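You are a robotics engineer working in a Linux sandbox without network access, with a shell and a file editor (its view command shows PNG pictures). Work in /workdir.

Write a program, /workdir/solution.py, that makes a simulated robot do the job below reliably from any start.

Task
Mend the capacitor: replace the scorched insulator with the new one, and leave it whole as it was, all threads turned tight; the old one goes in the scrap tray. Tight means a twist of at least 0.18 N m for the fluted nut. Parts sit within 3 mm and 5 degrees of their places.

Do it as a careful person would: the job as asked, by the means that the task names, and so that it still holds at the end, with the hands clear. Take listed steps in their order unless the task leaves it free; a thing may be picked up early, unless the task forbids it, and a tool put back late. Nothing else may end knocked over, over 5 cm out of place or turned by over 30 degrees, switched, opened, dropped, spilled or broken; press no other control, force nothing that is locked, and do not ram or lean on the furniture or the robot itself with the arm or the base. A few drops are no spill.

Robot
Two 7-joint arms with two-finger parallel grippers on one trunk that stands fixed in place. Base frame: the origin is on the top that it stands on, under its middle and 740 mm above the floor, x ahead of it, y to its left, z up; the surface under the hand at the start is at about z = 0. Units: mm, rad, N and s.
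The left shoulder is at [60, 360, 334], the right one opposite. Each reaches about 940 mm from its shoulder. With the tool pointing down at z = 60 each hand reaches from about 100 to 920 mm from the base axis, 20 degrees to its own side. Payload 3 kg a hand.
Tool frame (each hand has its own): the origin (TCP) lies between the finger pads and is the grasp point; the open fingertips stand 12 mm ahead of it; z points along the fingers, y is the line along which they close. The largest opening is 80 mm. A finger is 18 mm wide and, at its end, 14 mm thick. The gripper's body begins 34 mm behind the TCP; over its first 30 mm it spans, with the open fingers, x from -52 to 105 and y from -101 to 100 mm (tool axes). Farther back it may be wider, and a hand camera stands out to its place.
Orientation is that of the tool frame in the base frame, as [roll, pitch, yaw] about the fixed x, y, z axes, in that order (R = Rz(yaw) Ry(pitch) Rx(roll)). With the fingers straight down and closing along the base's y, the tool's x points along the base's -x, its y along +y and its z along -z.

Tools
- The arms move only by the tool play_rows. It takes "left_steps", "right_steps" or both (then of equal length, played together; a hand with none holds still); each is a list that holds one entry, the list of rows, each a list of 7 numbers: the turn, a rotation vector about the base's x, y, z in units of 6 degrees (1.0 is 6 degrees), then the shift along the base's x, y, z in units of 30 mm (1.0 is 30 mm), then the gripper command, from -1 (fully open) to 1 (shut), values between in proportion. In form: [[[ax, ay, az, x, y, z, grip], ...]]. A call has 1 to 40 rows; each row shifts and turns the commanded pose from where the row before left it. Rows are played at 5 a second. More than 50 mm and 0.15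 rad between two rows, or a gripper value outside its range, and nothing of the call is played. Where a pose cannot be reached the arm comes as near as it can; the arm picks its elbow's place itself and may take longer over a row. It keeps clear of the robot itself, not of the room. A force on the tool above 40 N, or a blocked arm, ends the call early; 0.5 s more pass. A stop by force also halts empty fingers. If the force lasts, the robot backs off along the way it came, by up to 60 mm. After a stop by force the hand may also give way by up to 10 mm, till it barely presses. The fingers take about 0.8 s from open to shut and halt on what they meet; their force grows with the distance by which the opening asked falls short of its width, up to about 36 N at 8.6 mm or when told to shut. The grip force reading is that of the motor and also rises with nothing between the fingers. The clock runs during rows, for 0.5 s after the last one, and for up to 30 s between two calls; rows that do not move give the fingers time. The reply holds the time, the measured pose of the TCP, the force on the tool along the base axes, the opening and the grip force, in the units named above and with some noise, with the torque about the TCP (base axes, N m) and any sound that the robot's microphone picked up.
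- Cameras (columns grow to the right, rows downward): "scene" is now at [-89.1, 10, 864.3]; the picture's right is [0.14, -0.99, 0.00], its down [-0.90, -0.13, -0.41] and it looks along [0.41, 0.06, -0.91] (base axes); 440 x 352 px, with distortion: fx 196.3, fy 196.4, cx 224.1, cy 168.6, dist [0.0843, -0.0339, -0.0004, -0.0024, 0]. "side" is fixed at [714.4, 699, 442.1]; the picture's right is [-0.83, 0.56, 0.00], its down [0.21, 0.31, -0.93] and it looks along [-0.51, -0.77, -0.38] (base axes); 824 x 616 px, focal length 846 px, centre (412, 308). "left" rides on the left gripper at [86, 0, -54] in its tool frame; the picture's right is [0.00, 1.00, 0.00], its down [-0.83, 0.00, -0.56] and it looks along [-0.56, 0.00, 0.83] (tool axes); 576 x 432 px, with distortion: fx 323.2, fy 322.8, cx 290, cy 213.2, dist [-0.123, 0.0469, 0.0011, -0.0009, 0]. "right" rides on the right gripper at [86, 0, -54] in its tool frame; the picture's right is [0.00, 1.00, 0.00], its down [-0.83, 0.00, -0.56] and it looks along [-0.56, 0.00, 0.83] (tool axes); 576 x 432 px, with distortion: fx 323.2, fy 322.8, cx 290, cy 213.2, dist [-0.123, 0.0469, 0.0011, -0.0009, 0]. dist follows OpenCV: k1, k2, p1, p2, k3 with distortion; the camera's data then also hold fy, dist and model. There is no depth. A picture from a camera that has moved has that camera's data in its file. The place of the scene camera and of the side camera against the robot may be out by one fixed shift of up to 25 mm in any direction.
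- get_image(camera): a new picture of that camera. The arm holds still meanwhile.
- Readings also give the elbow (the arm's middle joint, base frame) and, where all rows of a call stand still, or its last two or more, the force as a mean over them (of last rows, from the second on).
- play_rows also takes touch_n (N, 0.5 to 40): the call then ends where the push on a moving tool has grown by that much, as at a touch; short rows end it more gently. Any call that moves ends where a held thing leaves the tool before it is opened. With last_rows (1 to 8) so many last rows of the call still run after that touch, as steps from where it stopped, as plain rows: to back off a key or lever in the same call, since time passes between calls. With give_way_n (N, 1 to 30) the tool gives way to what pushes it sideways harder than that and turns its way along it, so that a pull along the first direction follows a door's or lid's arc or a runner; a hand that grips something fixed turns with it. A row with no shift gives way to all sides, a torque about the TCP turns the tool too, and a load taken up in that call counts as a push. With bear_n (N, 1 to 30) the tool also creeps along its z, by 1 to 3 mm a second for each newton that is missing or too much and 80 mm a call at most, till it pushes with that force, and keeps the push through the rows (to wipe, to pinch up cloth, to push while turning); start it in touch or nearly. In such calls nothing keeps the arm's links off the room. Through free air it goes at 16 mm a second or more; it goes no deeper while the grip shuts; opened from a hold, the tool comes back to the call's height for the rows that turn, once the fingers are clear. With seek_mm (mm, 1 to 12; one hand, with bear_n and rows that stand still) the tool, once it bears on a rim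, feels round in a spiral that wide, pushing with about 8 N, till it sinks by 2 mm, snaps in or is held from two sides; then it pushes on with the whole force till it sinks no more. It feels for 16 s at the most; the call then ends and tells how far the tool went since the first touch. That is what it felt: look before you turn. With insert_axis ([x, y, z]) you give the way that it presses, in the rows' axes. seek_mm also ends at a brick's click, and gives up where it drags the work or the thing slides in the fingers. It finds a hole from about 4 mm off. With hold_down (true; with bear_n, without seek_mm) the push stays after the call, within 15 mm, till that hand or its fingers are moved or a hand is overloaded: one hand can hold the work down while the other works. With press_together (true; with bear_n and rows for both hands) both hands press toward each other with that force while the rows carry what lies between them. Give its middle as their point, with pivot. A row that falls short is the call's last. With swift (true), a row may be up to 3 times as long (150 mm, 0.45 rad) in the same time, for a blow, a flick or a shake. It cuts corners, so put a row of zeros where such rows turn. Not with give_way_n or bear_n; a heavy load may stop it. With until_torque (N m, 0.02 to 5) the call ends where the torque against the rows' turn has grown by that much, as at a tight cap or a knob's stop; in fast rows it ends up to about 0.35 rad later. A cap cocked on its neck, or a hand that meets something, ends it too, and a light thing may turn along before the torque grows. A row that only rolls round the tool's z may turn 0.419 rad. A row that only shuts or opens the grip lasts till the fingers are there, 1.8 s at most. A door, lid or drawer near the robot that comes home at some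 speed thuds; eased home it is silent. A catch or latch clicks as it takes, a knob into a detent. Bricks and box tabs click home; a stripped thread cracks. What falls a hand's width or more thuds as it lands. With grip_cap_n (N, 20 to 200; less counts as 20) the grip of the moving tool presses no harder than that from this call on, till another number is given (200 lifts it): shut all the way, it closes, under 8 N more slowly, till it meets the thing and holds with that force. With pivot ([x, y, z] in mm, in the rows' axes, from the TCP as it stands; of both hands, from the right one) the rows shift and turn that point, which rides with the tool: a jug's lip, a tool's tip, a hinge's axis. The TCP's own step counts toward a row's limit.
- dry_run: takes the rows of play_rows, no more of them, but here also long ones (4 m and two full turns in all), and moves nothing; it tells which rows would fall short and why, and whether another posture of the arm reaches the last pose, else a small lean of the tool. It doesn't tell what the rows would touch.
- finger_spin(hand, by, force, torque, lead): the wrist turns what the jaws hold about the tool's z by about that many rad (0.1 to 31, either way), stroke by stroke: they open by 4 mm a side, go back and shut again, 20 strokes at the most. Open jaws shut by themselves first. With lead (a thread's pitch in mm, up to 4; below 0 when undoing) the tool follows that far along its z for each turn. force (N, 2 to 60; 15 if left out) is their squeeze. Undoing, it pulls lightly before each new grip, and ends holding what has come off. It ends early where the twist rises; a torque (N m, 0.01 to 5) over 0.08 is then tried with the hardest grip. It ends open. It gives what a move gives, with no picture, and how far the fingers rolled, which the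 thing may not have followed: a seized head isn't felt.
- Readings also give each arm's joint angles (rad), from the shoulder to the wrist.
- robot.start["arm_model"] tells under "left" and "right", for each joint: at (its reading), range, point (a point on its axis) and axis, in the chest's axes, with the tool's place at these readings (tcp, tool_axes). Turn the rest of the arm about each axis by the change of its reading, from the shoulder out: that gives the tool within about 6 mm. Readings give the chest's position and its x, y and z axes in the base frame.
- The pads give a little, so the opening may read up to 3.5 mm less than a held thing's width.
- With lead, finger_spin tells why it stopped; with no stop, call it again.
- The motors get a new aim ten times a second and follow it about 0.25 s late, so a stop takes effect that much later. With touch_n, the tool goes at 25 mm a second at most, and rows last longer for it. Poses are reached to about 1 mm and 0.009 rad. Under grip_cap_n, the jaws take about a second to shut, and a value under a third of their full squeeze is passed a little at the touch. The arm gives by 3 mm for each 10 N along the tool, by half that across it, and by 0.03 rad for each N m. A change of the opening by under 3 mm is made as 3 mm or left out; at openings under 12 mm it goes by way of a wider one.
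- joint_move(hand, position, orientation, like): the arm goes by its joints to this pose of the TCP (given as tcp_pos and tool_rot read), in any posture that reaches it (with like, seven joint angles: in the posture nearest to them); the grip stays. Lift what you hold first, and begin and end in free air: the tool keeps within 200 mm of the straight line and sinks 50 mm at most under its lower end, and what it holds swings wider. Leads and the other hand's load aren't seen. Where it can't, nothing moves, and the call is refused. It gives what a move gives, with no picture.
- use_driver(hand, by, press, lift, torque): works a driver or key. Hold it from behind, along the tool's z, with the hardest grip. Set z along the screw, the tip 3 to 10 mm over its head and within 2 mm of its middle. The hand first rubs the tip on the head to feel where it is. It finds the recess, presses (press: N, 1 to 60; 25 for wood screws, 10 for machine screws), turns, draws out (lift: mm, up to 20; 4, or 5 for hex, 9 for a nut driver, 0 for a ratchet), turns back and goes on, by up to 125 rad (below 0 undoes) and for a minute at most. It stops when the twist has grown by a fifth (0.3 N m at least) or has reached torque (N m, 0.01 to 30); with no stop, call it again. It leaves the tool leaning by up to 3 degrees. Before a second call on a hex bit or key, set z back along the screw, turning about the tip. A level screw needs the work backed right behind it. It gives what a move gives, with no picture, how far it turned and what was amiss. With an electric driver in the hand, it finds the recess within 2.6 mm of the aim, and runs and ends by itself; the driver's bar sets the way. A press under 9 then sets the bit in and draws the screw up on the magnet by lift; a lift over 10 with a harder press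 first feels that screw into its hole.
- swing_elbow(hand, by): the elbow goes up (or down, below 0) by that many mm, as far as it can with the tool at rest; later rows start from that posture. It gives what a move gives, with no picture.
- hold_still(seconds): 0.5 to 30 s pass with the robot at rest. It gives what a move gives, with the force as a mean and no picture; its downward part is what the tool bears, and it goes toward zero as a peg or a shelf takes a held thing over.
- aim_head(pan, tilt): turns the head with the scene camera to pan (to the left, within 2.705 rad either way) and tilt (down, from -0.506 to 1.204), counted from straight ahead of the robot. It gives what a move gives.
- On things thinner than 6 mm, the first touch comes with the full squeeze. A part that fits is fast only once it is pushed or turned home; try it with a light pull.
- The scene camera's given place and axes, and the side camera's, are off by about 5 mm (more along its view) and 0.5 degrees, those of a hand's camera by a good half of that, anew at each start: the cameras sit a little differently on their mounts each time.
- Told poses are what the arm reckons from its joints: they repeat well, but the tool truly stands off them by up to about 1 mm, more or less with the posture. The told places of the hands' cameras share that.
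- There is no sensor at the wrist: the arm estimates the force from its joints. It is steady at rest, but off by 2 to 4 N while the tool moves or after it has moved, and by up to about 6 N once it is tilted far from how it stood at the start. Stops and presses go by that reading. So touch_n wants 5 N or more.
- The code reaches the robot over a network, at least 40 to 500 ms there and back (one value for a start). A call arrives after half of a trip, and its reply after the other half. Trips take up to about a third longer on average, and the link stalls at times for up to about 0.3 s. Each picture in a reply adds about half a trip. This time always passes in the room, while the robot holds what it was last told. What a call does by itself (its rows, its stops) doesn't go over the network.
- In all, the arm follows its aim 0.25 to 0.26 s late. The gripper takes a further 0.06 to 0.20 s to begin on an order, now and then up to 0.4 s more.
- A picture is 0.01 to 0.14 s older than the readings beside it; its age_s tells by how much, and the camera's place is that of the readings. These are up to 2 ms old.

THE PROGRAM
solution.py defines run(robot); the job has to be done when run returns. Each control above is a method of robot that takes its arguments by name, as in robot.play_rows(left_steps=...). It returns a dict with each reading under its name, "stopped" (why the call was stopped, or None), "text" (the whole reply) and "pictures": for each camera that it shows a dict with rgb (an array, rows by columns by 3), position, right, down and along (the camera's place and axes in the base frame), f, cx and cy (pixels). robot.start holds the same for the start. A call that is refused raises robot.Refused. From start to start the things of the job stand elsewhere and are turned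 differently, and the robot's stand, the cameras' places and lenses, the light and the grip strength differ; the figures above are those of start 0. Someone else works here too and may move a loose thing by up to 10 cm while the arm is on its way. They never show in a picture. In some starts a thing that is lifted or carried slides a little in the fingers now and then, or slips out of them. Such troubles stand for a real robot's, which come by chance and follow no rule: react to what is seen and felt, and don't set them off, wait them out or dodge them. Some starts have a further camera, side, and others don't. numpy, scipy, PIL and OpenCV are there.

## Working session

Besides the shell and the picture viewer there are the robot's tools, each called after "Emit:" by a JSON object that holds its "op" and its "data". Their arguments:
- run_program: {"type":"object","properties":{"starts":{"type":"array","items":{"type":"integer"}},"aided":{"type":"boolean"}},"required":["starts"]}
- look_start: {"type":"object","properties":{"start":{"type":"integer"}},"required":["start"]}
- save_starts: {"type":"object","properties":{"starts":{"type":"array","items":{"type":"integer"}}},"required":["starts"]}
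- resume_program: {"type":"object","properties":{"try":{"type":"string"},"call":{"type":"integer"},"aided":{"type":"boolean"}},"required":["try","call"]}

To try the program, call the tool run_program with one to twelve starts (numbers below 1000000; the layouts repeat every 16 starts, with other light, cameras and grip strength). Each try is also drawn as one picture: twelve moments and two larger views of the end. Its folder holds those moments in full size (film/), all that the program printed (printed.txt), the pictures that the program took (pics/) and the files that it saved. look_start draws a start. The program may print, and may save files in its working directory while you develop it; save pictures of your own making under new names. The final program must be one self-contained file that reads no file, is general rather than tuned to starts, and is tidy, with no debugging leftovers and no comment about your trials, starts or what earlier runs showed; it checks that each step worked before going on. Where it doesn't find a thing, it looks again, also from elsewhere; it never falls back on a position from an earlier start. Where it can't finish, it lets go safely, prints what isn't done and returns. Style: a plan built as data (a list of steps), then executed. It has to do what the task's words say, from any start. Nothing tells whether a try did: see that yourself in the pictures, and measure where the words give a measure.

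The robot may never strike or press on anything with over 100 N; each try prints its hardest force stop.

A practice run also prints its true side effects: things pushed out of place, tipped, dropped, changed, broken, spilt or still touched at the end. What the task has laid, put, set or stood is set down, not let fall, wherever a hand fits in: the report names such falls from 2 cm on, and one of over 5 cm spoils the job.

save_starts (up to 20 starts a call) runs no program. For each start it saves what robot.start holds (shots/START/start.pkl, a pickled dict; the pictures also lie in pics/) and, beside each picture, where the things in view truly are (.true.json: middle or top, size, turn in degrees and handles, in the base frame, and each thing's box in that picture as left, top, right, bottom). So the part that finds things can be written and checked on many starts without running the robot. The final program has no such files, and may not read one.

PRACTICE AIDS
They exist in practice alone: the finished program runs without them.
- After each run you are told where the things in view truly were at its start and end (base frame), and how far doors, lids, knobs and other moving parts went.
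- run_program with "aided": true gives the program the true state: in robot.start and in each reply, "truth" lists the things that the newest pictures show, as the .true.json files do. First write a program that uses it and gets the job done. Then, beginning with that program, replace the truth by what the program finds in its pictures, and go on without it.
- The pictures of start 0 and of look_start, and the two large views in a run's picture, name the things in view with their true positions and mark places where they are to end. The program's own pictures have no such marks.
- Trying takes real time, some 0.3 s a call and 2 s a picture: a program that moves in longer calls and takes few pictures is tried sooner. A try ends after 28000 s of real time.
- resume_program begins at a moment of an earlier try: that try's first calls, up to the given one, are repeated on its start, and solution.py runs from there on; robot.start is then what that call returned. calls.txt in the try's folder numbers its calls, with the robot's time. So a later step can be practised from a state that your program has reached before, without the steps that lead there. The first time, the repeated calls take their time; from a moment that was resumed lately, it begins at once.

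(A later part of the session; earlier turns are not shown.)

```bash
cd /workdir; cat src/e_job.py; cat dev/harness.py
```

```text
# ---------------------------------------------------------------- the steps

class Job(Handling):
    """The steps of the plan. Each can be begun again after a setback, from whatever state that left."""

    home = None   # where the capacitor stood, if it had to be shifted

    def get_ready(self):
        """Raise both hands and park the left one, with its shoulder turned away from the work."""
        for arm in (self.arm, self.idle_arm):
            arm.follow(at_height(arm.goal * LEVEL, max(arm.goal[2], 380)))
        spot = arm.shoulder[:2] + PARKING_RADIUS * heading(PARKING_AZIMUTH)
        arm.follow(*arm.curve(arm.goal, pose_at(*spot, PARKING_HEIGHT, PARKING_AZIMUTH)))
        arm.straighten(tolerance=0.15)
        self.arm.pillars = pillars_about(arm)

    def look_closely(self, thing):
        """Measure a thing's pose from nearby, from two sides."""
        yaw = self.arm.goal[3] + self.twist
        if not self.recognise(thing, [self.look_at(thing.pose, 230, yaw + turn, ahead=45) for turn in (0.0, 1.5)]):
            self.hunt(thing)

    def elbow_room(self, chassis):
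        """How far the hand could roll on either nut of a capacitor at this pose, if it can handle the plates there."""
        costs = self.awkwardness(wound_ways(chassis + 60 * UP, math.pi), hand_underside(80), [self.capacitor])
        return min(max((np.ptp(run[:, 3]) for run in self.sweeps(nut, chassis, margin=12)), default=0)
                   for nut in self.things.values() if nut.kind is NUT) if costs.min() < 30 else 0.0

    def shift_capacitor(self, pose):
        """Slide the whole capacitor to the pose, taking some of its weight."""
        def grasps_for_both_ends(capacitor):
            places, costs = self.grasps(capacitor)
            there = compose(pose + math.pi * round((capacitor.pose[3] - pose[3]) / math.pi) * TURN,
                            relative(capacitor.pose, places))
            return places, costs + self.awkwardness(there, hand_underside(40), [capacitor], rise=50)

        arm, capacitor = self.arm, self.capacitor
        for grip in CAPACITOR_GRIPS:
            capacitor.kind = replace(CHASSIS, grip=grip)
            if grasps_for_both_ends(capacitor)[1].min() < 40:
                break
        self.approach(capacitor, grasps_for_both_ends)
        arm.shut_on(capacitor)
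        arm.take_up(capacitor)
        self.bare |= np.isfinite(relief(capacitor.pose, CHASSIS, CHASSIS.solids, 10))
        start, goal = arm.goal, at_height(arm.places_for(pose) * LEVEL, arm.goal[2])
        goal[3] = start[3] + wrap(goal[3] - start[3], math.pi)
        arm.play(paced([start, start + 4 * UP, goal + 4 * UP], 3, 0.02))
        arm.ease_off()
        arm.let_go()
        self.sight(capacitor, self.look_at(capacitor.pose, 170, arm.goal[3], ahead=35))

    def work_site(self):
        """The nearest pose on free table that leaves the hand enough room to work on the capacitor."""
        here = self.capacitor.pose
        free = self.bare | np.isfinite(relief(here, CHASSIS, CHASSIS.solids, 25))
        free &= np.isinf(self.heights(12, [self.capacitor]))
        shifts = sorted(lattice(ticks(-156, 156, 12), ticks(-156, 156, 12)), key=np.linalg.norm)
        sites = [here + pose_at(*shift) for shift in shifts if np.linalg.norm(shift) < 160 and cell_values(
            free, spread_out(np.linspace(here, here + pose_at(*shift), 4), footprint(CHASSIS, 4))).all()]
        for enough in (4.4, 2.2, 1.0):
            for site in [here, *sites]:
                if self.elbow_room(site) > (enough / 2 + 0.5 if site is here else enough):
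                    return site
        raise Setback("there is no room to work on the capacitor")

    def make_room(self, capacitor):
        """Shift the capacitor a little, if it stands too near the robot for the hand."""
        site = self.work_site()
        if distance(site, capacitor.pose) > 1:
            self.home = capacitor.pose if self.home is None else self.home
            self.shift_capacitor(site)
            if distance(site, capacitor.pose) > 12:
                raise Setback("the capacitor did not get to where it was to stand")
        ways = wound_ways(capacitor.pose + 60 * UP, math.pi)
        costs = self.awkwardness(ways, hand_underside(80), [capacitor])
        self.work_yaw = ways[(costs + 10 * np.abs(ways[:, 3] - self.arm.azimuth(ways) - 0.8)).argmin(), 3]

    def keep_room_for(self, *parts):
        """Choose a berth on the table for each of the parts that will need one, in this order."""
        for part in parts:
            if part.mounted or self.grasps(part)[1].min() > 45:
                poses, costs = self.berths(part)
                part.berth = poses[costs.argmin()] if np.isfinite(costs).any() else None
                if part.berth is None and part.mounted:
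                    self.survey()
                    raise Setback(f"there is no room for the {part.name} on the table")

    def take_off(self, part):
        """Take the part off the capacitor and lay it aside."""
        if part.mounted and part.kind is NUT and not part.fell:
            self.unscrew(part)
        elif not self.arm.load:
            self.pick(part)
        self.check_hold(self.arm.look())
        self.lay_aside(part)

    def lies_in_tray(self, part):
        return gap_to(self.tray, spread_out(part.pose, footprint(part.kind))).max() < 0 and part.pose[2] < 12

    def scrap(self, part):
        """Take the part off the capacitor and lay it in the scrap tray."""
        arm = self.arm
        if part.mounted or arm.load or not self.lies_in_tray(part):
            self.fetch(part)
            if not self.set_down(self.aim_at(self.tray, self.tray_places), TRAY_FLOOR, rise=4, gap=5):
                raise Setback(f"the {part.name} met something on its way into the tray")
        self.sight(self.tray, self.look_at(self.tray.pose, 180, arm.goal[3] + self.twist))
        self.sight(part, arm.look())
        if not self.lies_in_tray(part):
            raise Setback(f"the {part.name} is not to be seen in the tray")

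    def put_on(self, part):
        """Put the part on the studs."""
        arm, is_nut = self.arm, part.kind is NUT
        if not part.mounted or part.fell:
            self.fetch(part)
            self.lower_onto_studs(part)
            arm.let_go()
            part.mounted, part.lift, part.berth = True, (THREAD_LENGTH + 1) * is_nut, None
        if not is_nut:
            self.rise(150)
            view = arm.look()
            if not self.sight(self.capacitor, view):
                raise Setback("the capacitor has moved")
            if not self.in_place(part, view):
                self.miss(part)

    def screw_tight(self, nut):
        """Run the nut down and turn it till the twist rises, give it a firm turn more, and try the twist again."""
        arm, rises = self.arm, [False]
        self.put_on(nut)
        self.approach(nut, self.turning_grasps)
        low, high = self.stroke_range(nut)
        self.run_down(nut, low, high)
        for torque in (0.3,) * 5 + (0.25,) * 4 + (0.21,) * 3:
            self.reach_round(nut, high)
            rolled = arm.spin(min(high - low, 2.0), torque)
            self.measure_lift(nut)
            rises.append(rolled is not None and nut.lift < 0.9)
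            if rises[-1]:
                if rolled < 0.5 and (rises[-2] or sum(rises) > 2):
                    nut.lift = 0.0
                    return
                self.stroke(nut, high, high - 0.4)
                arm.set_jaws(NUT.grip.opening)
        raise Setback(f"the {nut.name} did not come tight")

    def put_back(self, capacitor):
        """Slide the capacitor back to where it stood, if it was shifted by more than a little."""
        if self.home is not None and distance(capacitor.pose, self.home) > 25:
            self.shift_capacitor(self.home)
            if distance(capacitor.pose, self.home) > 25:
                raise Setback("the capacitor is not back where it stood")

    def inspect(self, capacitor):
        """See that every part sits in its place."""
        view = self.look_at(capacitor.pose, 170, self.work_yaw, ahead=35)
        if not self.sight(capacitor, view):
            raise Setback("the capacitor has moved")
        astray = [part.name for part in self.mounted() if not self.in_place(part, view)]
        if astray:
            raise Setback("not seen in its place: " + ", ".join(astray))

    def withdraw(self):
        self.travel(at_height(self.arm.in_the_open(self.arm.goal * LEVEL), 330))

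    def recover(self):
        """After a setback: open empty fingers, come up out of the things, and find what has fallen."""
        arm = self.arm
        self.twist = wrap(self.twist + 0.31, 0.8)
        if arm.load is self.capacitor:
            arm.ease_off()
            arm.let_go()
        if not arm.load and arm.opening < arm.width - 5:
            arm.set_jaws(arm.width + 12)
        self.come_clear()
        for thing in self.things.values():
            if thing.lost:
                (self.hunt if thing is self.capacitor else self.track_down)(thing)

    def put_down(self):
        """Lay the load aside; where there is no room for that, set it on whatever is under the hand."""
        if self.arm.load:
            try:
                self.lay_aside(self.arm.load)
            finally:
                if self.arm.load:
                    self.arm.touch_down(-self.arm.hold[2])
                    self.arm.let_go()

    def give_up(self):
        """Put down what is held, and leave the hands clear."""
        for ending in (self.recover, self.put_down, self.withdraw):
            try:
                ending()
            except (Setback, self.robot.Refused) as trouble:
                print(f"While letting go: {trouble}")


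PLAN = [
    (Job.get_ready,),
    (Job.survey, "leaflet", "capacitor"),
    (Job.calibrate, "capacitor"),
    (Job.survey, "leaflet", "capacitor", "scrap tray", "new insulator"),
    (Job.look_closely, "scrap tray"),
    (Job.make_room, "capacitor"),
    (Job.keep_room_for, "terminal plate", "clamp bridge", "new insulator", "first nut", "second nut"),
    (Job.take_off, "first nut"),
    (Job.take_off, "second nut"),
    (Job.take_off, "clamp bridge"),
    (Job.take_off, "terminal plate"),
    (Job.scrap, "scorched insulator"),
    (Job.put_on, "new insulator"),
    (Job.put_on, "terminal plate"),
    (Job.put_on, "clamp bridge"),
    (Job.put_on, "first nut"),
    (Job.screw_tight, "first nut"),
    (Job.put_on, "second nut"),
    (Job.screw_tight, "second nut"),
    (Job.put_back, "capacitor"),
    (Job.inspect, "capacitor"),
    (Job.withdraw,),
]
GOES = 8


def title(step):
    return " ".join([step[0].__name__.replace("_", " "), ", ".join(step[1:])]).strip()


def carry_out(job, step):
    """Have up to GOES goes at a step. Returns whether it worked."""
    action, *names = step
    job.dead_ends.clear()
    for go in range(GOES):
        try:
            if go:
                job.recover()
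            action(job, *(job.things[name] for name in names))
            return True
        except (Setback, job.robot.Refused) as trouble:
            print(f"{title(step)}: {trouble}")
    return False


def run(robot):
    job = Job(robot)
    for number, step in enumerate(PLAN):
        if not carry_out(job, step):
            job.give_up()
            print("Not done: " + "; ".join(title(left) for left in PLAN[number:]))
            return
    print("The capacitor is mended and the scorched insulator lies in the scrap tray.")


# ================================================================ DEV HARNESS (never in the final build)
import pickle as _pk, time as _tm, traceback as _tb, os as _os, glob as _gl
_REPLAY = globals().get("_REPLAY")      # (folder, number of calls)
_STOP = globals().get("_STOP")
_EXP = globals().get("_EXP")            # file that takes over when the replay ends
class _Takeover(BaseException): pass
_real_run = run
_L = []
_state = dict(clock=0.0, depth=0, truth={}, n=0, log=None, pics=0)

def _log(*a):
    line = "%4d %6.1f %s%s" % (_state["n"], _state["clock"], " " * _state["depth"], " ".join(str(x) for x in a))
    _state["log"].write(line + "\n"); _state["log"].flush()

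def _r(x, d=1):
    if isinstance(x, Thing): return x.name
    if isinstance(x, View): return "view"
    if isinstance(x, Arm): return x.side
    if isinstance(x, np.ndarray):
        if x.ndim > 1 or x.size > 12: return "arr%s" % (x.shape,)
        if len(x) == 6 and abs(x[4:]).max() < 0.0005: x = x[:4]
        return "[" + " ".join(("%.1f" if i < 3 else "%.3f") % v for i, v in enumerate(x)) + "]"
    if isinstance(x, (float, np.floating)): return "%.2f" % x
    if isinstance(x, (list, tuple)): return "(" + ",".join(_r(v) for v in x[:5]) + ")"
    return str(x)

class _Spy:
    def __init__(s, robot, old=None):
        s._r, s._old, s.Refused = robot, old or [], robot.Refused
        s.start = s._old[0] if s._old else robot.start
        s._f = open("calls.pkl", "wb"); s._dump(s.start); s._old = s._old[1:]
    def _dump(s, x):
        _pk.dump(x, s._f); s._f.flush()
    def __getattr__(s, name):
        def call(**k):
            if s._old:
                nm, kk, r = s._old.pop(0)
                if nm != name: raise RuntimeError("replay diverged: %s / %s" % (nm, name))
                if name == "play_rows":
                    key = [q for q in k if q.endswith("_steps")][0]
                    a, b = np.array(k[key]), np.array(kk.get(key, [[[0]]]))
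                    if a.shape != b.shape or np.abs(a - b).max() > 0.02: _log("REPLAY DIFFERS", a.shape, b.shape)
                if isinstance(r, dict):
                    r = dict(r); r["pictures"] = {c: dict(p, rgb=cv2.imdecode(p["rgb"], 1)) for c, p in r.get("pictures", {}).items()}
            else:
                if _EXP and not _state.get("taken"): _state["taken"] = 1; raise _Takeover
                try: r = _inject(s._r, k) if name == "play_rows" and _DROP else getattr(s._r, name)(**k)
                except s._r.Refused as e: r = str(e)
            _state["n"] += 1
            if isinstance(r, str):
                s._dump((name, k, r)); _log("REFUSED", name, r); raise s.Refused(r)
            s._dump((name, k, dict(r, pictures={c: dict(p, rgb=cv2.imencode(".jpg", p["rgb"], [cv2.IMWRITE_JPEG_QUALITY, 100, cv2.IMWRITE_JPEG_SAMPLING_FACTOR, cv2.IMWRITE_JPEG_SAMPLING_FACTOR_444])[1] if _state["n"] > 900 else cv2.imencode(".png", p["rgb"], [cv2.IMWRITE_PNG_COMPRESSION, 6])[1]) for c, p in (r.get("pictures") or {}).items()})))
            _state["clock"] = r.get("clock", _state["clock"])
            if name == "get_image":
                _state["truth"] = r.get("truth") or []; _log("PIC", k["camera"]); _watch()
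            if name == "dry_run" and "fall short" in r["text"]: _log("dry:", r["text"].replace("\n", " / ")[:230])
            if name in ("finger_spin", "joint_move") or r.get("stopped") and "as much as" not in r["text"]:
                _log(name.upper(), {q: v for q, v in k.items() if "steps" not in q and name != "joint_move"}, [l for l in r["text"].split("\n") if not l.startswith(("left_", "right_", "chest", "head", "clock"))], r.get("right_tcp_pos"), r.get("right_width"), r.get("right_joint angles"))
            elif name == "play_rows":
                odd = [l for l in r["text"].split("\n") if not l.startswith(("left_", "right_", "chest", "head", "clock", "stops so far", "right joints", "left joints")) and "as much as" not in l]
                if odd: _log("NOTE", odd)
            return r
        return call

_DROP = globals().get("_DROP")          # chance per carried row that the harness lets the load fall
_rng = np.random.default_rng()
def _inject(robot, k):
    job = _state.get("job"); rows = k.get("right_steps", [[]])[0]
    if job is None or job.arm.load is None or not job.arm.load.seat or len(rows) < 3 or "bear_n" in k or _rng.random() > _DROP * len(rows) * (0.3 if "touch_n" in k else 1):
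        return robot.play_rows(**k)
    cut = _rng.integers(1, len(rows)); part = job.arm.load
    r = robot.play_rows(**dict(k, right_steps=[rows[:cut]]))
    if r["stopped"]: return r
    robot.play_rows(right_steps=[[[0, 0, 0, 0, 0, 0, max(1 - (part.kind.grip.width + 3.5) / 40, -1)]] * 3])
    r = robot.play_rows(right_steps=[[[0, 0, 0, 0, 0, 0, 1]]])
    _log("INJECTED DROP", part.name, "at", r["right_tcp_pos"], "w", r["right_width"])
    return dict(r, stopped="the held thing left the tool", text=r["text"] + "\nthe held thing left the tool")

def _watch():
    """Log true changes of things that the program doesn't expect."""
    seen, job = _state.setdefault("seen", {}), _state.get("job")
    for t in _state["truth"]:
        if "centre" not in t or t["name"] in ("stand-off", "lower plate"): continue
        c = np.array(t["centre"], float)
        mine = [q for q in job.things.values() if _TRUE.get(q.name, q.name) == t["name"]]
        known = [job.arm.load_pose() if q is job.arm.load else job.pose_of(q) for q in mine if (job.capacitor.pose if q.mounted else q.pose) is not None]
        off = min([np.linalg.norm(k[:2] - c[:2]) for k in known], default=None)
        old = seen.setdefault(t["name"], [])
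        new = bool(old) and min(np.linalg.norm(c - o) for o in old[-4:]) > 8
        if (new and off is not None and off > 12) or ((t.get("tilt") or 0) > 8 and new): _log("UNEXPECTED", t["name"], t["centre"], "yaw", t.get("yaw"), "tilt", t.get("tilt"), "was", old[-1])
        if new or not old: old.append(c)
    lost = [q for q in job.things.values() if q.lost]
    for q in lost: _log("LOST TRUTH", q.name, [(t["centre"], t.get("yaw"), t.get("tilt")) for t in _state["truth"] if t["name"] == _TRUE.get(q.name, q.name)])

_TRUE = {"capacitor": "capacitor chassis", "first nut": "fluted nut", "second nut": "fluted nut"}
def _truth(thing, near):
    c = [t for t in _state["truth"] if t["name"] == _TRUE.get(thing.name, thing.name) and "centre" in t]
    if not c or near is None: return ""
    t = min(c, key=lambda t: np.linalg.norm(np.array(t["centre"][:2]) - near[:2]))
    return "TRUE d=%s dz=%.0f dyaw=%.0f tilt=%s" % (np.round(near[:2] - t["centre"][:2], 1), near[2] + thing.kind.height / 2 - t["centre"][2], math.degrees(wrap(near[3] - math.radians(t["yaw"]), math.pi)) if thing.kind.period else 0, t.get("tilt"))

def _trace(cls, name, after=None, enter=True):
    f = getattr(cls, name)
    def g(self, *a, **k):
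        head = "%s(%s)" % (name, ",".join([_r(x) for x in a] + ["%s=%s" % (q, _r(v)) for q, v in k.items()]))
        if enter: _log(head); _state["depth"] += 1
        try: r = f(self, *a, **k)
        except Setback as e:
            if not hasattr(e, "seen"): e.seen = 1; _log("SETBACK", e)
            raise
        finally: _state["depth"] -= enter
        if after: _log("" if enter else head, "->", _r(r), after(self, *a))
        return r
    g.__name__ = name
    setattr(cls, name, g)

_fit0 = fit
def fit(views, solids, to_camera, start, spread, spans=(6, 3, 2, 2)):
    r = _fit0(views, solids, to_camera, start, spread, spans)
    if len(spans) > 1: _L.append(r)
    return r
def _best():
    r = sorted(_L, key=lambda f: -f[0]); _L.clear()
    keep = []
    for s, x in r:
        if all(np.linalg.norm(x[:3] - y[:3]) > 1.5 for _, y in keep): keep.append((s, x))
    return " ".join("%.2f%s" % (s, _r(x)) for s, x in keep[:2])

for _n in "survey hunt track_down nudge approach lift_off fetch lay_aside set_down aim_at unscrew recover shift_capacitor run_down".split():
    _trace(Job, _n)
_trace(Job, "calibrate", lambda s, t: _best() + " " + "cam " + _r(s.arm.mount[:3, 3]) + _truth(t, t.pose))
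_trace(Job, "recognise", lambda s, t, *a: _best() + " " + _truth(t, t.pose), False)
_trace(Job, "fallen_pose", lambda s, t, *a: _best(), False)
_trace(Job, "note_if_mounted", lambda s, t: "mounted %s fell %s " % (t.mounted, t.fell) + _truth(t, t.pose), False)
_trace(Arm, "push", lambda s, *a: "at %s F %s" % (_r(s.place), s.reading[s.side + "_ft_force"]), False)
_trace(Job, "check_hold", lambda s, *a: _best() + " hold " + _r(s.arm.hold) + " " + _truth(s.arm.load, s.arm.load_pose()), False)
_trace(Job, "in_place", lambda s, t, *a: _best() + " seat " + _r(s.seat_of(t)) + _truth(t, s.seat_of(t)), False)
_trace(Job, "measure_lift", lambda s, t: _best() + " lift %.2f " % t.lift + _truth(t, s.pose_of(t)), False)
_trace(Job, "lower_onto_studs", lambda s, t: "")
_trace(Job, "stroke_range", lambda s, t: "", False)
_trace(Job, "stroke", lambda s, t, *a: "z %.1f w %.1f e %s F %s" % (s.arm.place[2], s.arm.width, _r(s.arm.place - s.arm.goal), s.arm.reading[s.arm.side + "_ft_force"]), False)
_trace(Job, "travel", lambda s, *a: "at %s q %s" % (_r(s.arm.place), np.round(s.arm.reading[s.arm.side + "_joint angles"], 2).tolist()), False)
_trace(Arm, "feel", lambda s, *a: "at %s F %s" % (_r(s.place), s.reading[s.side + "_ft_force"]), False)
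_trace(Arm, "touch_down", lambda s, *a: "", False)
_trace(Arm, "seek", lambda s, *a: "at %s" % _r(s.place), False)
_trace(Job, "work_site", lambda s, *a: "", False)
_trace(Job, "choose", lambda s, p, c, *a: "cheapest %.0f" % c.min(), False)
_trace(Job, "keep_room_for", lambda s, *a: " ".join(_r(p.berth) for p in a), False)
_trace(Arm, "settle", lambda s, *a: "e %s trim %s" % (_r(s.place - s.goal), _r(s.trim)), False)
_trace(Arm, "take_up", lambda s, *a: "hold %s w %.1f f %s" % (_r(s.hold), s.width, s.reading[s.side + "_finger_force"]), False)
PLAN = [(getattr(Job, st[0].__name__), *st[1:]) for st in PLAN]

_carry0 = carry_out
def carry_out(job, step):
    _state["depth"] = 0; _log("=====", title(step), "real %.0f cpu %.0f" % (_tm.time() - _state["t0"], _tm.process_time()))
    _state["job"] = job
    if _STOP and title(step) == _STOP: raise SystemExit
    return _carry0(job, step)

def _load_calls(folder, n=10 ** 9):
    out = []
    with open(folder + "/calls.pkl", "rb") as f:
        try:
            while len(out) <= n: out.append(_pk.load(f))
        except EOFError: pass
    return out

def run(robot):
    _state["log"], _state["t0"] = open("log.txt", "w"), _tm.time()
    try:
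        try: _real_run(_Spy(robot, _load_calls(*_REPLAY) if _REPLAY else None))
        except _Takeover:
            _state["depth"] = 0; exec(_EXP_SRC, dict(globals(), job=_state["job"]))
    except SystemExit:
        print("stopped early")
    except Exception:
        _log(_tb.format_exc()); print(_tb.format_exc()[-900:])
    _log("END real %.0f" % (_tm.time() - _state["t0"]))
    print("calls", _state["n"], "clock %.0f" % _state["clock"], "real %.0f" % (_tm.time() - _state["t0"]))
```

```bash
cd /workdir; cat dev/e50.py; tail -40 runs/036_start106/log.txt | cut -c1-700; cat runs/036_start106/printed.txt | cut -c1-1500; cat dev/mock.py; cat dev/ed.py; cat dev/off.py
```

```text
arm=job.arm; part=job.things['clamp bridge']
def truth():
    arm.look(); return [(t['centre'],t['yaw'],t.get('tilt')) for t in _state['truth'] if t['name']=='clamp bridge']
def drag(place,shift,opening,force,pace):
    job.come_clear(); arm.set_jaws(opening); job.travel(place+40*UP); arm.settle(place+20*UP)
    print('before',truth(), 'touch', arm.touch_down(place[2]))
    aims=paced([arm.goal,arm.goal+shift],pace,1)
    arm.reading=arm.robot.play_rows(**arm.rows([arm.aim]*2+[a+arm.trim for a in aims]),bear_n=force)
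    print(arm.reading['text'].split('head pan')[-1][-200:].replace('\n',' / '),arm.reading['right_ft_force'],arm.place.round(2))
    arm.take_bearings(); arm.ease_off(); arm.feel(arm.goal[2]+40)
    print('after',truth())
    job.travel(arm.goal+60*UP); job.sight(part,arm.look())
drag(compose(part.pose,pose_at(8,0,22,math.pi/2)),pose_at(-30,-5),40,8,3)
drag(compose(part.pose,pose_at(0,0,22,math.pi/2)),pose_at(0,-50),40,8,5)
drag(compose(part.pose,pose_at(20,0,22,math.pi/2)),pose_at(-20,0),0,8,5)
part=job.things['first nut']; 
for part in (job.things['first nut'],job.things['second nut']):
    if part.pose[0]<250: break
def truth():
    arm.look(); return [(t['centre'],t['yaw'],t.get('tilt')) for t in _state['truth'] if t['name']=='fluted nut']
drag(pose_at(*part.pose[:2],26,0),pose_at(40,-20),0,8,5)
                ~~~~~~~~~~~^^^^^^^^^^^^^^^^^^^^^^^^^^^^
  File "solution.py", line 2098, in g
    try: r = f(self, *a, **k)
             ~^^^^^^^^^^^^^^^
  File "solution.py", line 1138, in choose
    if self.route(best + 30 * UP, best) is not None:
       ~~~~~~~~~~^^^^^^^^^^^^^^^^^^^^^^
  File "solution.py", line 1093, in route
    if arm.rows_in_reach(trial) == len(trial):
       ~~~~~~~~~~~~~~~~~^^^^^^^
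  File "solution.py", line 771, in rows_in_reach
    short = re.search(r"fall short: row (\d+)", self.robot.dry_run(**self.rows(places))["text"])
                                                ~~~~~~~~~~~~~~~~~~^^^^^^^^^^^^^^^^^^^^^
  File "solution.py", line 2037, in call
    if _EXP and not _state.get("taken"): _state["taken"] = 1; raise _Takeover
                                                              ^^^^^^^^^^^^^^^
<run_path>._Takeover

During handling of the above exception, another exception occurred:

Traceback (most recent call last):
  File "solution.py", line 2164, in run
    _state["depth"] = 0; exec(_EXP_SRC, dict(globals(), job=_state["job"]))
                         ~~~~^^^^^^^^^^^^^^^^^^^^^^^^^^^^^^^^^^^^^^^^^^^^^^
  File "<string>", line 14, in <module>
  File "<string>", line 5, in drag
  File "solution.py", line 2098, in g
    try: r = f(self, *a, **k)
             ~^^^^^^^^^^^^^^^
  File "solution.py", line 1127, in travel
    arm.follow(*path)
    ~~~~~~~~~~^^^^^^^
  File "solution.py", line 810, in follow
    self.play(way[1:] + [path[-1]] * 2)
    ~~~~~~~~~^^^^^^^^^^^^^^^^^^^^^^^^^^
  File "solution.py", line 792, in play
    raise Setback(f"the {self.side} arm was stopped: {stopped or 'out of reach'}")
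<run_path>.Setback: the right arm was stopped: out of reach

 298  522.9 END real 70
take off clamp bridge: the clamp bridge slipped out of the fingers
before [([175.0, 203.0, 5.0], -86.0, 0)] touch 0.06291484111651258
dy; short by 1.0 mm and 0.0 rad) / right joints allow a turn about the tool's z of: [0.524, 0.0] / chest position: [-0.2, 0.0, 334.0] / chest axes: [[1.0, 0.0, 0.0], [0.0, 1.0, 0.0001], [0.0, -0.0001, 1.0]] [-3.2, -1.1, 8.1] [ 1.622e+02  1.939e+02  2.190e+01  8.000e-02 -0.000e+00  0.000e+00]
after [([162.0, 200.0, 5.0], -86.0, 0)]
 ^^^^^^^^^^^^^^^
<run_path>._Takeover

During handling of the above exception, another exception occurred:

Traceback (most recent call last):
  File "solution.py", line 2164, in run
    _state["depth"] = 0; exec(_EXP_SRC, dict(globals(), job=_state["job"]))
                         ~~~~^^^^^^^^^^^^^^^^^^^^^^^^^^^^^^^^^^^^^^^^^^^^^^
  File "<string>", line 14, in <module>
  File "<string>", line 5, in drag
  File "solution.py", line 2098, in g
    try: r = f(self, *a, **k)
             ~^^^^^^^^^^^^^^^
  File "solution.py", line 1127, in travel
    arm.follow(*path)
    ~~~~~~~~~~^^^^^^^
  File "solution.py", line 810, in follow
    self.play(way[1:] + [path[-1]] * 2)
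    ~~~~~~~~~^^^^^^^^^^^^^^^^^^^^^^^^^^
  File "solution.py", line 792, in play
    raise Setback(f"the {self.side} arm was stopped: {stopped or 'out of reach'}")
<run_path>.Setback: the right arm was stopped: out of reach

calls 298 clock 523 real 70
"""Runs the whole plan on a kinematic mock robot with stubbed vision, to catch plain errors."""
exec(open('/workdir/dev/t13.py').read().split("def f(p)")[0])
import traceback
class Mock:
    class Refused(Exception): pass
    def __init__(s,start):
        s.start=start; s.r={k:v for k,v in start.items() if k!='pictures'}; s.n=0; s.rows=0; s.minclear=1e9
        s.yaw={}
        for side in ('left','right'): s.yaw[side]=Arm(s,side).place[3]
    def dry_run(s,**k): s.n+=1; return dict(text='')
    def play_rows(s,**k):
        s.n+=1
        for side in ('left','right'):
            if side+'_steps' not in k: continue
            arm=s.job.arm if side=='right' else s.job.idle_arm
            rows=np.array(k[side+'_steps'][0]); assert 1<=len(rows)<=40 and np.isfinite(rows).all()
            s.rows+=len(rows)
            H=hand_frame(s.r,side)
            for r in rows:
                t=np.linalg.norm(r[:3])*math.radians(6); roll=np.abs(r[:2]).max()<0.02
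                if np.linalg.norm(r[3:6])*30>50 or t>(0.419 if roll else 0.15): raise RuntimeError('row too long %s'%r)
                H[:3,:3]=Rotation.from_rotvec(r[:3]*6,degrees=True).as_matrix()@H[:3,:3]; H[:3,3]+=r[3:6]*30
                p=pose_from(H,s.yaw[side]); s.yaw[side]=p[3]
                if side=='right' and s.job.bare is not None: 
                    c=arm.clearance(p); s.minclear=min(s.minclear,c)
                    if c<0: print('  clear %.0f'%c,np.round(p,1),arm.load and (arm.load.name,np.round(arm.hold,1)),[f.name for f in traceback.extract_stack()][-8:-2])
            s.r=dict(s.r); s.r[side+'_tcp_pos']=list(H[:3,3]); s.r[side+'_tool_rot']=list(pose_from(H@FLIP)[:2:-1])
            s.r[side+'_joint angles']=[arm.sense*arm.azimuth(H[:3,3])]+[0]*5+[arm.sense*(arm.azimuth(H[:3,3])-s.yaw[side])]
            w=(1-rows[-1,6])*40
            if w<1 and side=='right':
                w=arm.load.kind.grip.width if arm.load else min((t for t in s.job.things.values() if t.kind.grip and t.kind.grip.opening-9<s.r['right_width']<t.kind.grip.opening+3 or t.kind is NUT),key=lambda t:np.linalg.norm(s.job.pose_of(t)[:3]+[0,0,t.kind.grip.height]-H[:3,3])).kind.grip.width
            s.r[side+'_width']=w
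        return dict(s.r,stopped=None,text='')
    def finger_spin(s,**k): s.r=dict(s.r,right_width=32); return dict(s.r,stopped=None,text='fingers rolled: 0.2 rose to the torque')
    def get_image(s,camera): s.n+=1; return dict(pictures={camera:s.start['pictures'][camera]})
def mock(s):
    known=bench(s); m=Mock(known.robot.start); job=m.job=Job(m)
    def recognise(thing,views,reach=130):
        if thing.pose is None: thing.pose=known.things[thing.name].pose.copy()
        thing.lost=False; return True
    job.recognise=recognise; job.check_hold=lambda v: True; job.in_place=lambda p,v: True
    job.look_closely=lambda t: None
    job.measure_lift=lambda nut: None
    def cal(j,t): job.arm.doubt=1.0; [job.look_at(t.pose,z,turn,ahead=35) for z,turn in ((260, 0.0), (180, 1.5), (150, 3.0), (180, -1.5), (140, 0.0))]
    def td(z): job.arm.feel(z); return 0.0
    job.arm.touch_down=td
    globals()['bare_table']=lambda *a: known.bare
    t0=time.time()
    try:
        for st in PLAN:
            if st[0] is Job.calibrate: cal(job,job.capacitor); continue
            if not carry_out(job,st): job.give_up(); return '%d FAILED %s'%(s,title(st))
    except Exception: return '%d %s'%(s,traceback.format_exc()[-700:])
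    return '%d ok calls %d rows %d minclear %.0f cpu %.0f'%(s,m.n,m.rows,m.minclear,time.time()-t0)
if __name__=='__main__':
    from multiprocessing import Pool
    with Pool(2) as P:
        for o in P.imap(mock,[int(a) for a in sys.argv[1:]] or range(16)): print(o,flush=True)
def sub(f,a,b,n=1):
    p='/workdir/'+f if '/' in f else '/workdir/src/'+f; s=open(p).read()
    assert s.count(a)==n,(f,a,s.count(a)); open(p,'w').write(s.replace(a,b))
def between(f,a,b,new):
    p='/workdir/'+f if '/' in f else '/workdir/src/'+f; s=open(p).read()
    assert s.count(a)==1,(f,a,s.count(a)); i=s.index(a); j=s.index(b,i+1) if b else len(s)
    open(p,'w').write(s[:i]+new+s[j:])
"""Offline helpers: load a run's calls and the current sources."""
import pickle, cv2, numpy as np, glob, sys
for _f in sorted(glob.glob('/workdir/src/[a-z]_*.py')): exec(compile(open(_f).read(), _f, 'exec'))
def load(run, n=10**9):
    out=[]
    with open('/workdir/runs/%s/calls.pkl'%run,'rb') as f:
        try:
            while len(out)<=n: out.append(pickle.load(f))
        except EOFError: pass
    return out
def pic(calls,n):
    name,k,r=calls[n]; c=k['camera']; p=r['pictures'][c]
    return dict(p,rgb=cv2.imdecode(p['rgb'],1))
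def told(calls,side='right'):
    s=calls[0]; return inverse(hand_frame(s,side))@camera_frame(s['pictures'][side])
def mkview(calls,n,corr):
    name,k,r0=calls[n]; side=k['camera']; t=told(calls,side)
    r=next(c[2] for c in calls[n:0:-1] if isinstance(c[2],dict) and side+'_width' in c[2])
    v=View(pic(calls,n),hand_frame(r,side),frame(np.array(corr,float))@t,[(np.eye(4),fingers(r[side+'_width']))],colour_cast(View(calls[0]['pictures'][side],np.eye(4),t),calls[0][side+'_width'])); v.rgb=pic(calls,n)['rgb']; v.r=r; v.truth=r0.get('truth')
    return v
def draw(v,items,scale=3,crop=None):
    im=cv2.resize(v.rgb[...,::-1],None,fx=scale,fy=scale,interpolation=cv2.INTER_CUBIC).copy()
    for solids,tocam,col in items:
        _,px,_=v.outline(solids,tocam)
        for p in px: cv2.circle(im,tuple(np.int32(np.round((p+0.5)*scale-0.5))),1,col,-1)
    if crop: im=im[crop[1]*scale:crop[3]*scale,crop[0]*scale:crop[2]*scale]
    return im
```

```bash
cd /workdir; grep -l "push(" runs/*/log.txt; for f in $(grep -l "push(" runs/*/log.txt); do echo == $f; grep -n -B0 -A0 -E "push\(|UNEXPECTED|note_if_mounted" $f | cut -c1-220 | head -14; done; cat dev/t36.py; cat dev/t37.py
```

```text
runs/032_start50/log.txt
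runs/032_start52/log.txt
runs/032_start55/log.txt
runs/032_start57/log.txt
== runs/032_start50/log.txt
151: 155  219.4   note_if_mounted(first nut) -> None mounted False fell True TRUE d=[0.4 0.7] dz=1 dyaw=0 tilt=0
--
330: 345  480.4   UNEXPECTED new insulator [139.0, -102.0, 25.0] yaw -88.0 tilt 0 was [133. -87.  25.]
--
343: 355  496.0   note_if_mounted(scorched insulator) -> None mounted False fell True TRUE d=[0.4 1.1] dz=0 dyaw=-0 tilt=3
--
370: 378  528.0  UNEXPECTED scrap tray [289.0, -101.0, 149.0] yaw -114.0 tilt 4 was [ 313. -100.   43.]
--
376: 382  531.2   UNEXPECTED scrap tray [264.0, -107.0, 259.0] yaw -124.0 tilt 4 was [ 289. -101.  149.]
--
387: 391  544.4   UNEXPECTED clamp bridge [156.0, -30.0, 5.0] yaw -58.0 tilt 0 was [200.  28.   5.]
388: 391  544.4   UNEXPECTED scorched insulator [348.0, -25.0, 3.0] yaw 1.0 tilt 0 was [187. -75. 249.]
389: 391  544.4   UNEXPECTED scrap tray [336.0, 51.0, 40.0] yaw -3.0 tilt 27 was [ 264. -107.  259.]
--
== runs/032_start52/log.txt
236: 266  381.3   note_if_mounted(clamp bridge) -> None mounted False fell True TRUE d=[-0.1  0.2] dz=1 dyaw=-1 tilt=0
--
245: 274  397.2  UNEXPECTED clamp bridge [562.0, -208.0, 5.0] yaw -88.0 tilt 0 was [ 560. -127.    5.]
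--
330: 358  501.9   UNEXPECTED scorched insulator [312.0, -119.0, 3.0] yaw -102.0 tilt 180 was [275. 180. 105.]
--
341: 366  514.9   note_if_mounted(scorched insulator) -> None mounted False fell True TRUE d=[-0.1 -0. ] dz=-0 dyaw=-0 tilt=180
--
348: 376  540.5   push([-14.7 -68.4 0.0 0.000]) -> None at [321.4 -77.2 12.3 -0.208 -0.000 -0.006] F [-1.6, -0.9, 6.5]
--
354: 383  547.9    UNEXPECTED scorched insulator [299.0, -179.0, 3.0] yaw -102.0 tilt 180 was [ 312. -119.    3.]
--
366: 392  559.5    note_if_mounted(scorched insulator) -> None mounted False fell True TRUE d=[-0.1  0.1] dz=-0 dyaw=0 tilt=180
--
== runs/032_start55/log.txt
432: 446  583.2   note_if_mounted(clamp bridge) -> None mounted False fell True TRUE d=[-0.5 -0.4] dz=0 dyaw=0 tilt=0
--
439: 455  617.9   push([-23.1 107.5 0.0 0.000]) -> None at [253.7 146.1 24.9 3.355 -0.002 -0.002] F [0.8, 2.4, 0.0]
--
456: 470  635.6    note_if_mounted(clamp bridge) -> None mounted False fell True TRUE d=[-0.3  0. ] dz=1 dyaw=-0 tilt=0
--
490: 499  683.3   note_if_mounted(clamp bridge) -> None mounted False fell True TRUE d=[0.1 0.1] dz=-0 dyaw=0 tilt=0
== runs/032_start57/log.txt
238: 272  450.9   UNEXPECTED clamp bridge [277.0, 253.0, 14.0] yaw -9.0 tilt 90 was [147. 107. 107.]
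--
249: 280  464.4   note_if_mounted(clamp bridge) -> None mounted False fell True TRUE d=[0.7 4.7] dz=5 dyaw=-1 tilt=90
--
255: 288  482.8  push([5.0 29.6 0.0 0.000]) -> None at [278.7 261.9 31.0 1.402 -0.005 -0.004] F [-0.9, 1.6, -0.1]
--
261: 295  490.7   UNEXPECTED clamp bridge [281.0, 280.0, 14.0] yaw -10.0 tilt 90 was [277. 253.  14.]
--
272: 303  505.1   note_if_mounted(clamp bridge) -> None mounted False fell True TRUE d=[1.3 4.7] dz=5 dyaw=0 tilt=90
--
279: 315  528.3  push([5.2 29.6 0.0 0.000]) -> None at [283.9 289.5 41.0 -0.175 -0.007 -0.002] F [-1.0, 0.8, 0.2]
--
294: 330  548.4   note_if_mounted(clamp bridge) -> None mounted False fell True TRUE d=[1.2 5.5] dz=5 dyaw=0 tilt=90
--
import re,glob
for f in sorted(glob.glob('/workdir/runs/0[23]*/log.txt')):
    L=open(f).read().split('\n'); run=f.split('/')[-2]
    for i,l in enumerate(L):
        m=re.search(r'SETBACK the (.*) slipped out',l)
        if not m: continue
        inj=any('INJECTED' in q for q in L[max(0,i-4):i])
        at=re.search(r"\] (\[[-\d., ]+\]) [\d.]+ \[",' '.join(L[i-2:i])) or re.search(r"at (\[[-\d., ]+\])",' '.join(L[i-2:i]))
        t=next((q for q in L[i:i+30] if 'LOST TRUTH' in q and '([' in q),'')
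        st=re.findall(r'\(\[([^\]]*)\], (-?[\d.]+), (\d+|None)\)',t)
        print(run.ljust(13),'inj' if inj else 'NAT',m.group(1)[:12].ljust(12),at and 'z%.0f'%eval(at.group(1))[2],['z%.0f t%s'%(float(a.split(',')[2]),c) for a,b,c in st if not(c=='0' and float(a.split(',')[2]) in (76,77) )])
exec(open('/workdir/dev/off.py').read())
np.set_printoptions(suppress=True,linewidth=200,precision=2)
def corr_of(run):
    log=open(f'/workdir/runs/{run}/log.txt').read()
    return [float(v) for v in re.search(r'\n *(\d+) .*-> None [\d.]+\[([^\]]*)\].* cam ',log).group(2).split()][-6:]
def crops(run,ns,tilt,half=24):
    calls=load(run,max(ns)); out=[]
    for n in ns:
        if calls[n][0]!='get_image': continue
        v=mkview(calls,n,corr_of(run))
        for t in v.truth:
            if t['name']=='fluted nut' and t['tilt']==tilt and t['centre'][2]<60:
                pc=apply(v.from_base,[t['centre']]); p,ok=v.project(pc)
                if not ok[0]: continue
                s=100/(half*v.focal[0]/pc[0,2])
                M=np.float32([[s,0,100-s*p[0,0]],[0,s,100-s*p[0,1]]])
                im=cv2.warpAffine(v.rgb[...,::-1],M,(200,200),flags=cv2.INTER_CUBIC)
                im=np.uint8(255*(im/255.)**0.7).copy()
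                cv2.putText(im,'%d z%.0f'%(n,v.hand[2,3]),(2,12),0,0.45,(0,255,255)); out.append(im)
    return out
if __name__=='__main__':
    rows=[crops('035_start209',range(530,547),0)[-7:],crops('035_start209',range(553,580),180)[:7]]
    L=open('/workdir/runs/032_start51/log.txt').read()
    ns=[int(m) for m in re.findall(r'\n *(\d+) [^\n]*LOST TRUTH first nut[^\n]*, 90\)',L)]
    rows.append(crops('032_start51',range(ns[0],ns[0]+40),90)[:7])
    cv2.imwrite('/workdir/dev/a.png',np.vstack([np.hstack(r+[np.zeros((200,200,3),np.uint8)]*(7-len(r))) for r in rows]))
```

```bash
cd /workdir; python3 dev/t36.py 2>&1 | tail -60 | cut -c1-200; df -h /workdir | tail -1; nproc
```

```text
029_start39   inj terminal pla z64 ['z19 t0']
029_start39   inj scorched ins z17 ['z7 t0']
029_start39   inj new insulato z59 ['z3 t0']
029_start40   inj first nut    z121 ['z21 t0']
029_start41   inj scorched ins z145 ['z27 t102']
029_start42   inj first nut    z121 ['z83 t0']
029_start42   inj scorched ins z119 ['z11 t166']
029_start45   inj clamp bridge z122 ['z5 t0']
029_start45   inj clamp bridge z94 ['z9 t0']
029_start46   NAT clamp bridge z91 ['z64 t0']
029_start46   inj clamp bridge z121 ['z14 t90']
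032_start48   inj second nut   z122 []
032_start48   inj terminal pla z127 []
032_start49   inj second nut   z120 ['z7 t0', 'z7 t0']
032_start49   inj first nut    z126 ['z7 t180', 'z7 t0']
032_start49   inj first nut    z115 ['z7 t0', 'z7 t0']
032_start49   inj second nut   z104 ['z83 t0']
032_start50   inj first nut    z13 ['z7 t0']
032_start50   inj scorched ins z134 ['z8 t3']
032_start50   inj scorched ins z260 ['z3 t0']
032_start50   inj scorched ins z260 ['z3 t0']
032_start50   inj scorched ins z150 ['z3 t0']
032_start50   inj scorched ins z400 ['z3 t0']
032_start51   inj first nut    z121 ['z13 t90']
032_start51   inj first nut    z62 ['z13 t90']
032_start51   inj scorched ins z150 ['z3 t0']
032_start52   inj clamp bridge z30 ['z5 t0']
032_start52   inj scorched ins z139 ['z3 t180']
032_start52   inj clamp bridge z51 ['z5 t0']
032_start52   NAT clamp bridge z64 ['z5 t0']
032_start53   inj second nut   z121 ['z7 t0', 'z83 t0']
032_start53   inj scorched ins z66 ['z7 t0']
032_start53   inj new insulato z111 ['z51 t0']
032_start53   inj new insulato z110 ['z51 t0']
032_start53   inj new insulato z94 ['z51 t0']
032_start53   inj first nut    z132 ['z-727 t90', 'z7 t0']
032_start55   inj clamp bridge z135 ['z19 t0']
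032_start55   inj clamp bridge z49 ['z19 t0']
032_start56   NAT first nut    z109 ['z83 t0']
032_start56   inj second nut   z66 []
032_start56   inj second nut   z102 []
032_start56   inj second nut   z116 []
032_start56   inj second nut   z58 ['z7 t180']
032_start57   inj clamp bridge z81 ['z14 t90']
032_start57   inj terminal pla z91 []
032_start57   inj new insulato z142 []
032_start57   inj terminal pla z126 []
032_start58   inj first nut    z60 ['z7 t0']
032_start58   inj new insulato z29 ['z25 t0']
032_start61   inj first nut    z107 ['z7 t0']
032_start61   inj second nut   z60 ['z7 t0', 'z7 t0']
032_start61   inj new insulato z66 ['z25 t0']
032_start61   inj terminal pla z144 ['z19 t0']
033_start56   NAT first nut    z109 ['z83 t0']
033_start56   NAT second nut   z66 []
034_start204  NAT scorched ins z120 ['z51 t0']
034_start204  NAT first nut    z92 ['z7 t0', 'z7 t0']
035_start106  NAT clamp bridge z121 ['z5 t0']
035_start209  NAT second nut   z80 ['z7 t180']
036_start106  NAT clamp bridge z121 ['z5 t0']
/dev/vda        252G  8.4G   73G  11% /
2
```

```bash
cd /workdir; cat dev/t23.py; python3 dev/t37.py; cat dev/t13.py | head -40
```

```text
"""Fits of fallen parts on the recorded track_down pictures."""
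exec(open('/workdir/dev/t10.py').read().split("if __name__")[0])
NM={"capacitor":"capacitor chassis","first nut":"fluted nut","second nut":"fluted nut"}
def cases(run):
    log=open(f'/workdir/runs/{run}/log.txt',errors='ignore').read(); L=log.split('\n')
    if 'track_down(' not in log: return
    corr=[float(v) for v in re.search(r'\n *(\d+) .*-> None [\d.]+\[([^\]]*)\].* cam ',log).group(2).split()][-6:]
    calls=load(run); seen=set()
    for i,l in enumerate(L):
        if 'track_down(' not in l: continue
        name=l.split('track_down(')[1][:-1]; n0=int(l.split()[0])
        ns=[n for n in range(n0+1,min(n0+40,len(calls))) if calls[n][0]=='get_image'][:3]
        job=Job(Fake(calls[0])); job.arm.doubt=1.0; last={}
        for n in range(1,ns[-1]+1):
            if calls[n][0]=='get_image':
                for t in calls[n][2].get('truth') or []:
                    if 'centre' in t: last[t['name']]=t
        T=[t for n in ns for t in calls[n][2].get('truth') or [] if 'centre' in t]
        tp=lambda t,k: pose_at(*t['centre'][:2],t['centre'][2]-k.height/2,math.radians(t['yaw']))
        cap=[x for x in L[:i+14] if 'recognise(capacitor' in x and 'True' in x][-1]
        job.capacitor.pose=pose_at(*[float(v) for v in re.search(r'\[([^\]]*)\]',cap.split('True')[1]).group(1).split()[:4]])
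        part=job.things[name]
        for q in job.things.values():
            if q is job.capacitor: continue
            c=[t for t in T+[last.get(NM.get(q.name,q.name))] if t and t['name']==NM.get(q.name,q.name)]
            q.mounted=bool(q.seat) and q is not part and any(np.linalg.norm(tp(t,q.kind)[:3]-job.seat_of(q)[:3])<4 for t in c)
            if c and not q.mounted and q.kind is not NUT: q.pose=tp(c[0],q.kind)
        if job.tray.pose is None: job.tray.pose=pose_at(900,900)
        r=next(c[2] for c in calls[n0:0:-1] if isinstance(c[2],dict) and 'right_tcp_pos' in c[2])
        part.pose=pose_at(*r['right_tcp_pos']); part.lost=part.fell=True
        c=[t for t in T if t['name']==NM.get(name,name)]
        t=min(c,key=lambda t:np.hypot(*(np.array(t['centre'][:2])-part.pose[:2]))+100*(part.kind is NUT and t['centre'][2]==76)) if c else None
        for q in job.things.values():
            if q.kind is NUT and part.kind is NUT and q is not part and not q.mounted:
                c=[u for u in T if u['name']=='fluted nut' and u['centre']!=t['centre'] and u['centre'][2]<30]
                if c: q.pose=tp(c[0],NUT)
        if (name,str(t and t['centre'])) in seen: continue
        seen.add((name,str(t and t['centre'])))
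        yield run,n0,job,part,[mkview(calls,n,corr) for n in ns],t
def one(run):
    o=[]
    for run,n0,job,part,views,t in cases(run):
        t0=time.time(); p=job.fallen_pose(part,views)
        if p is None: o.append('%s %d %s NONE true %s'%(run,n0,part.name,t and (t['centre'],t.get('tilt')))); continue
        part.pose=p; job.note_if_mounted(part); m=frame(p); c=apply(m,[0,0,part.kind.height/2])
        e=c-t['centre'] if t else np.zeros(3); tilt=math.degrees(math.acos(m[2,2])); tt=min(t['tilt'],180-t['tilt']) if t else -1; tilt=min(tilt,180-tilt)
        bad=np.abs(e).max()>2.2 or abs(tilt-tt)>3
        o.append('%s %d %s z%.0f e%s tilt %.0f/%s %s%s %.0fs'%(run[1:3]+run[9:],n0,part.name[:9],c[2],np.round(e,1),tilt,t and t['tilt'],'M'*part.mounted,' BAD'*int(bad),time.time()-t0) if bad or tt>2 or part.mounted else '.')
    return o
if __name__=='__main__':
    from multiprocessing import Pool
    runs=sys.argv[1:] or [p.split('/')[-2] for p in sorted(glob.glob('/workdir/runs/02[789]*/calls.pkl'))]
    with Pool(2) as P: R=sum(P.map(one,runs,1),[])
    print('\n'.join(r for r in R if r!='.')); print(R.count('.'),'plain ok')
"""Offline planning on all layouts."""
exec(open('/workdir/dev/t10.py').read().split("if __name__")[0])
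TR={2:(310,-110,-2.0),11:(300,-65,-1.9)}
def bench(s):
    f=f'/workdir/dev/bench{s}.pkl'
    if os.path.exists(f):
        d=pickle.load(open(f,'rb')); job=Job(Fake(d['start'])); job.bare=d['bare']
        for n,p in d['poses'].items(): job.things[n].pose=p
    else:
        job=Job(Fake(pickle.load(open(f'/workdir/shots/{s}/start.pkl','rb')))); T=true_poses(s)
        for n,p in T.items(): job.things[n].pose=pose_at(*p)
        if job.tray.pose is None: job.tray.pose=pose_at(*TR[s][:2],0,TR[s][2])
        job.bare=(CELLS[...,0]>30)&(CELLS[...,0]<680)&(np.abs(CELLS[...,1])<420)&(distance(CELLS,np.array([60,360]))>110)&(distance(CELLS,np.array([60,-360]))>110)&(distance(CELLS,np.zeros(2))>70)&~((np.abs(CELLS-[240,400])<[25,70]).all(-1))&np.isinf(job.heights(8))
    job.arm.doubt=1.0
    job.idle_arm.reading=dict(job.idle_arm.reading,**{'left_joint angles':[job.idle_arm.sense*PARKING_AZIMUTH,0,0,0,0,0,0]}); job.arm.pillars=pillars_about(job.idle_arm)
    return job
def f(p): return 'None' if p is None else '[%.0f %.0f %.2f%s]'%(p[0],p[1],p[3],' lean %.2f'%p[4] if abs(p[4])>.01 else '')
def one(s):
    job=bench(s); t0=time.time(); o=['%2d'%s]
    try:
        o.append('room %.1f'%job.elbow_room(job.capacitor.pose))
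        site=job.work_site(); o.append('shift %s -> %.1f (%.0fs)'%(np.round((site-job.capacitor.pose)[:2]),job.elbow_room(site),time.time()-t0))
        if distance(site,job.capacitor.pose)>1:
            def fake_approach(thing,grasps):
                p,c=grasps(thing); o.append('capgrasp %.0f w%d'%(c.min(),thing.kind.grip.width)); raise StopIteration
            job.approach=fake_approach
            try: job.shift_capacitor(site)
            except StopIteration: pass
        job.capacitor.pose=site; job.work_site=lambda: site; job.make_room(job.capacitor)
        names=("terminal plate", "clamp bridge", "new insulator", "first nut", "second nut")
        job.survey=lambda: None
        t0=time.time(); job.keep_room_for(*[job.things[n] for n in names]); o.append('(%.0fs)'%(time.time()-t0))
        p,c=job.grasps(job.things['new insulator']); o.append('ins %.0f %s'%(c.min(),f(p[c.argmin()])))
        o.append('mounted '+' '.join('%.0f'%job.grasps(t)[1].min() for t in job.mounted()))
        o.append('\n     berths '+' '.join('%s %.0f'%(f(job.things[n].berth),job.berths(job.things[n])[1].min(initial=1e9)) for n in names))
        th=job.things['scorched insulator']; th.mounted=False; job.arm.load=th; job.arm.hold=pose_at(0,0,-3.7)
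        places,costs=job.tray_places()
        o.append('tray %.0f'%costs.min())
    except Setback as e: o.append('SETBACK %s'%e)
    return ' '.join(o)
```

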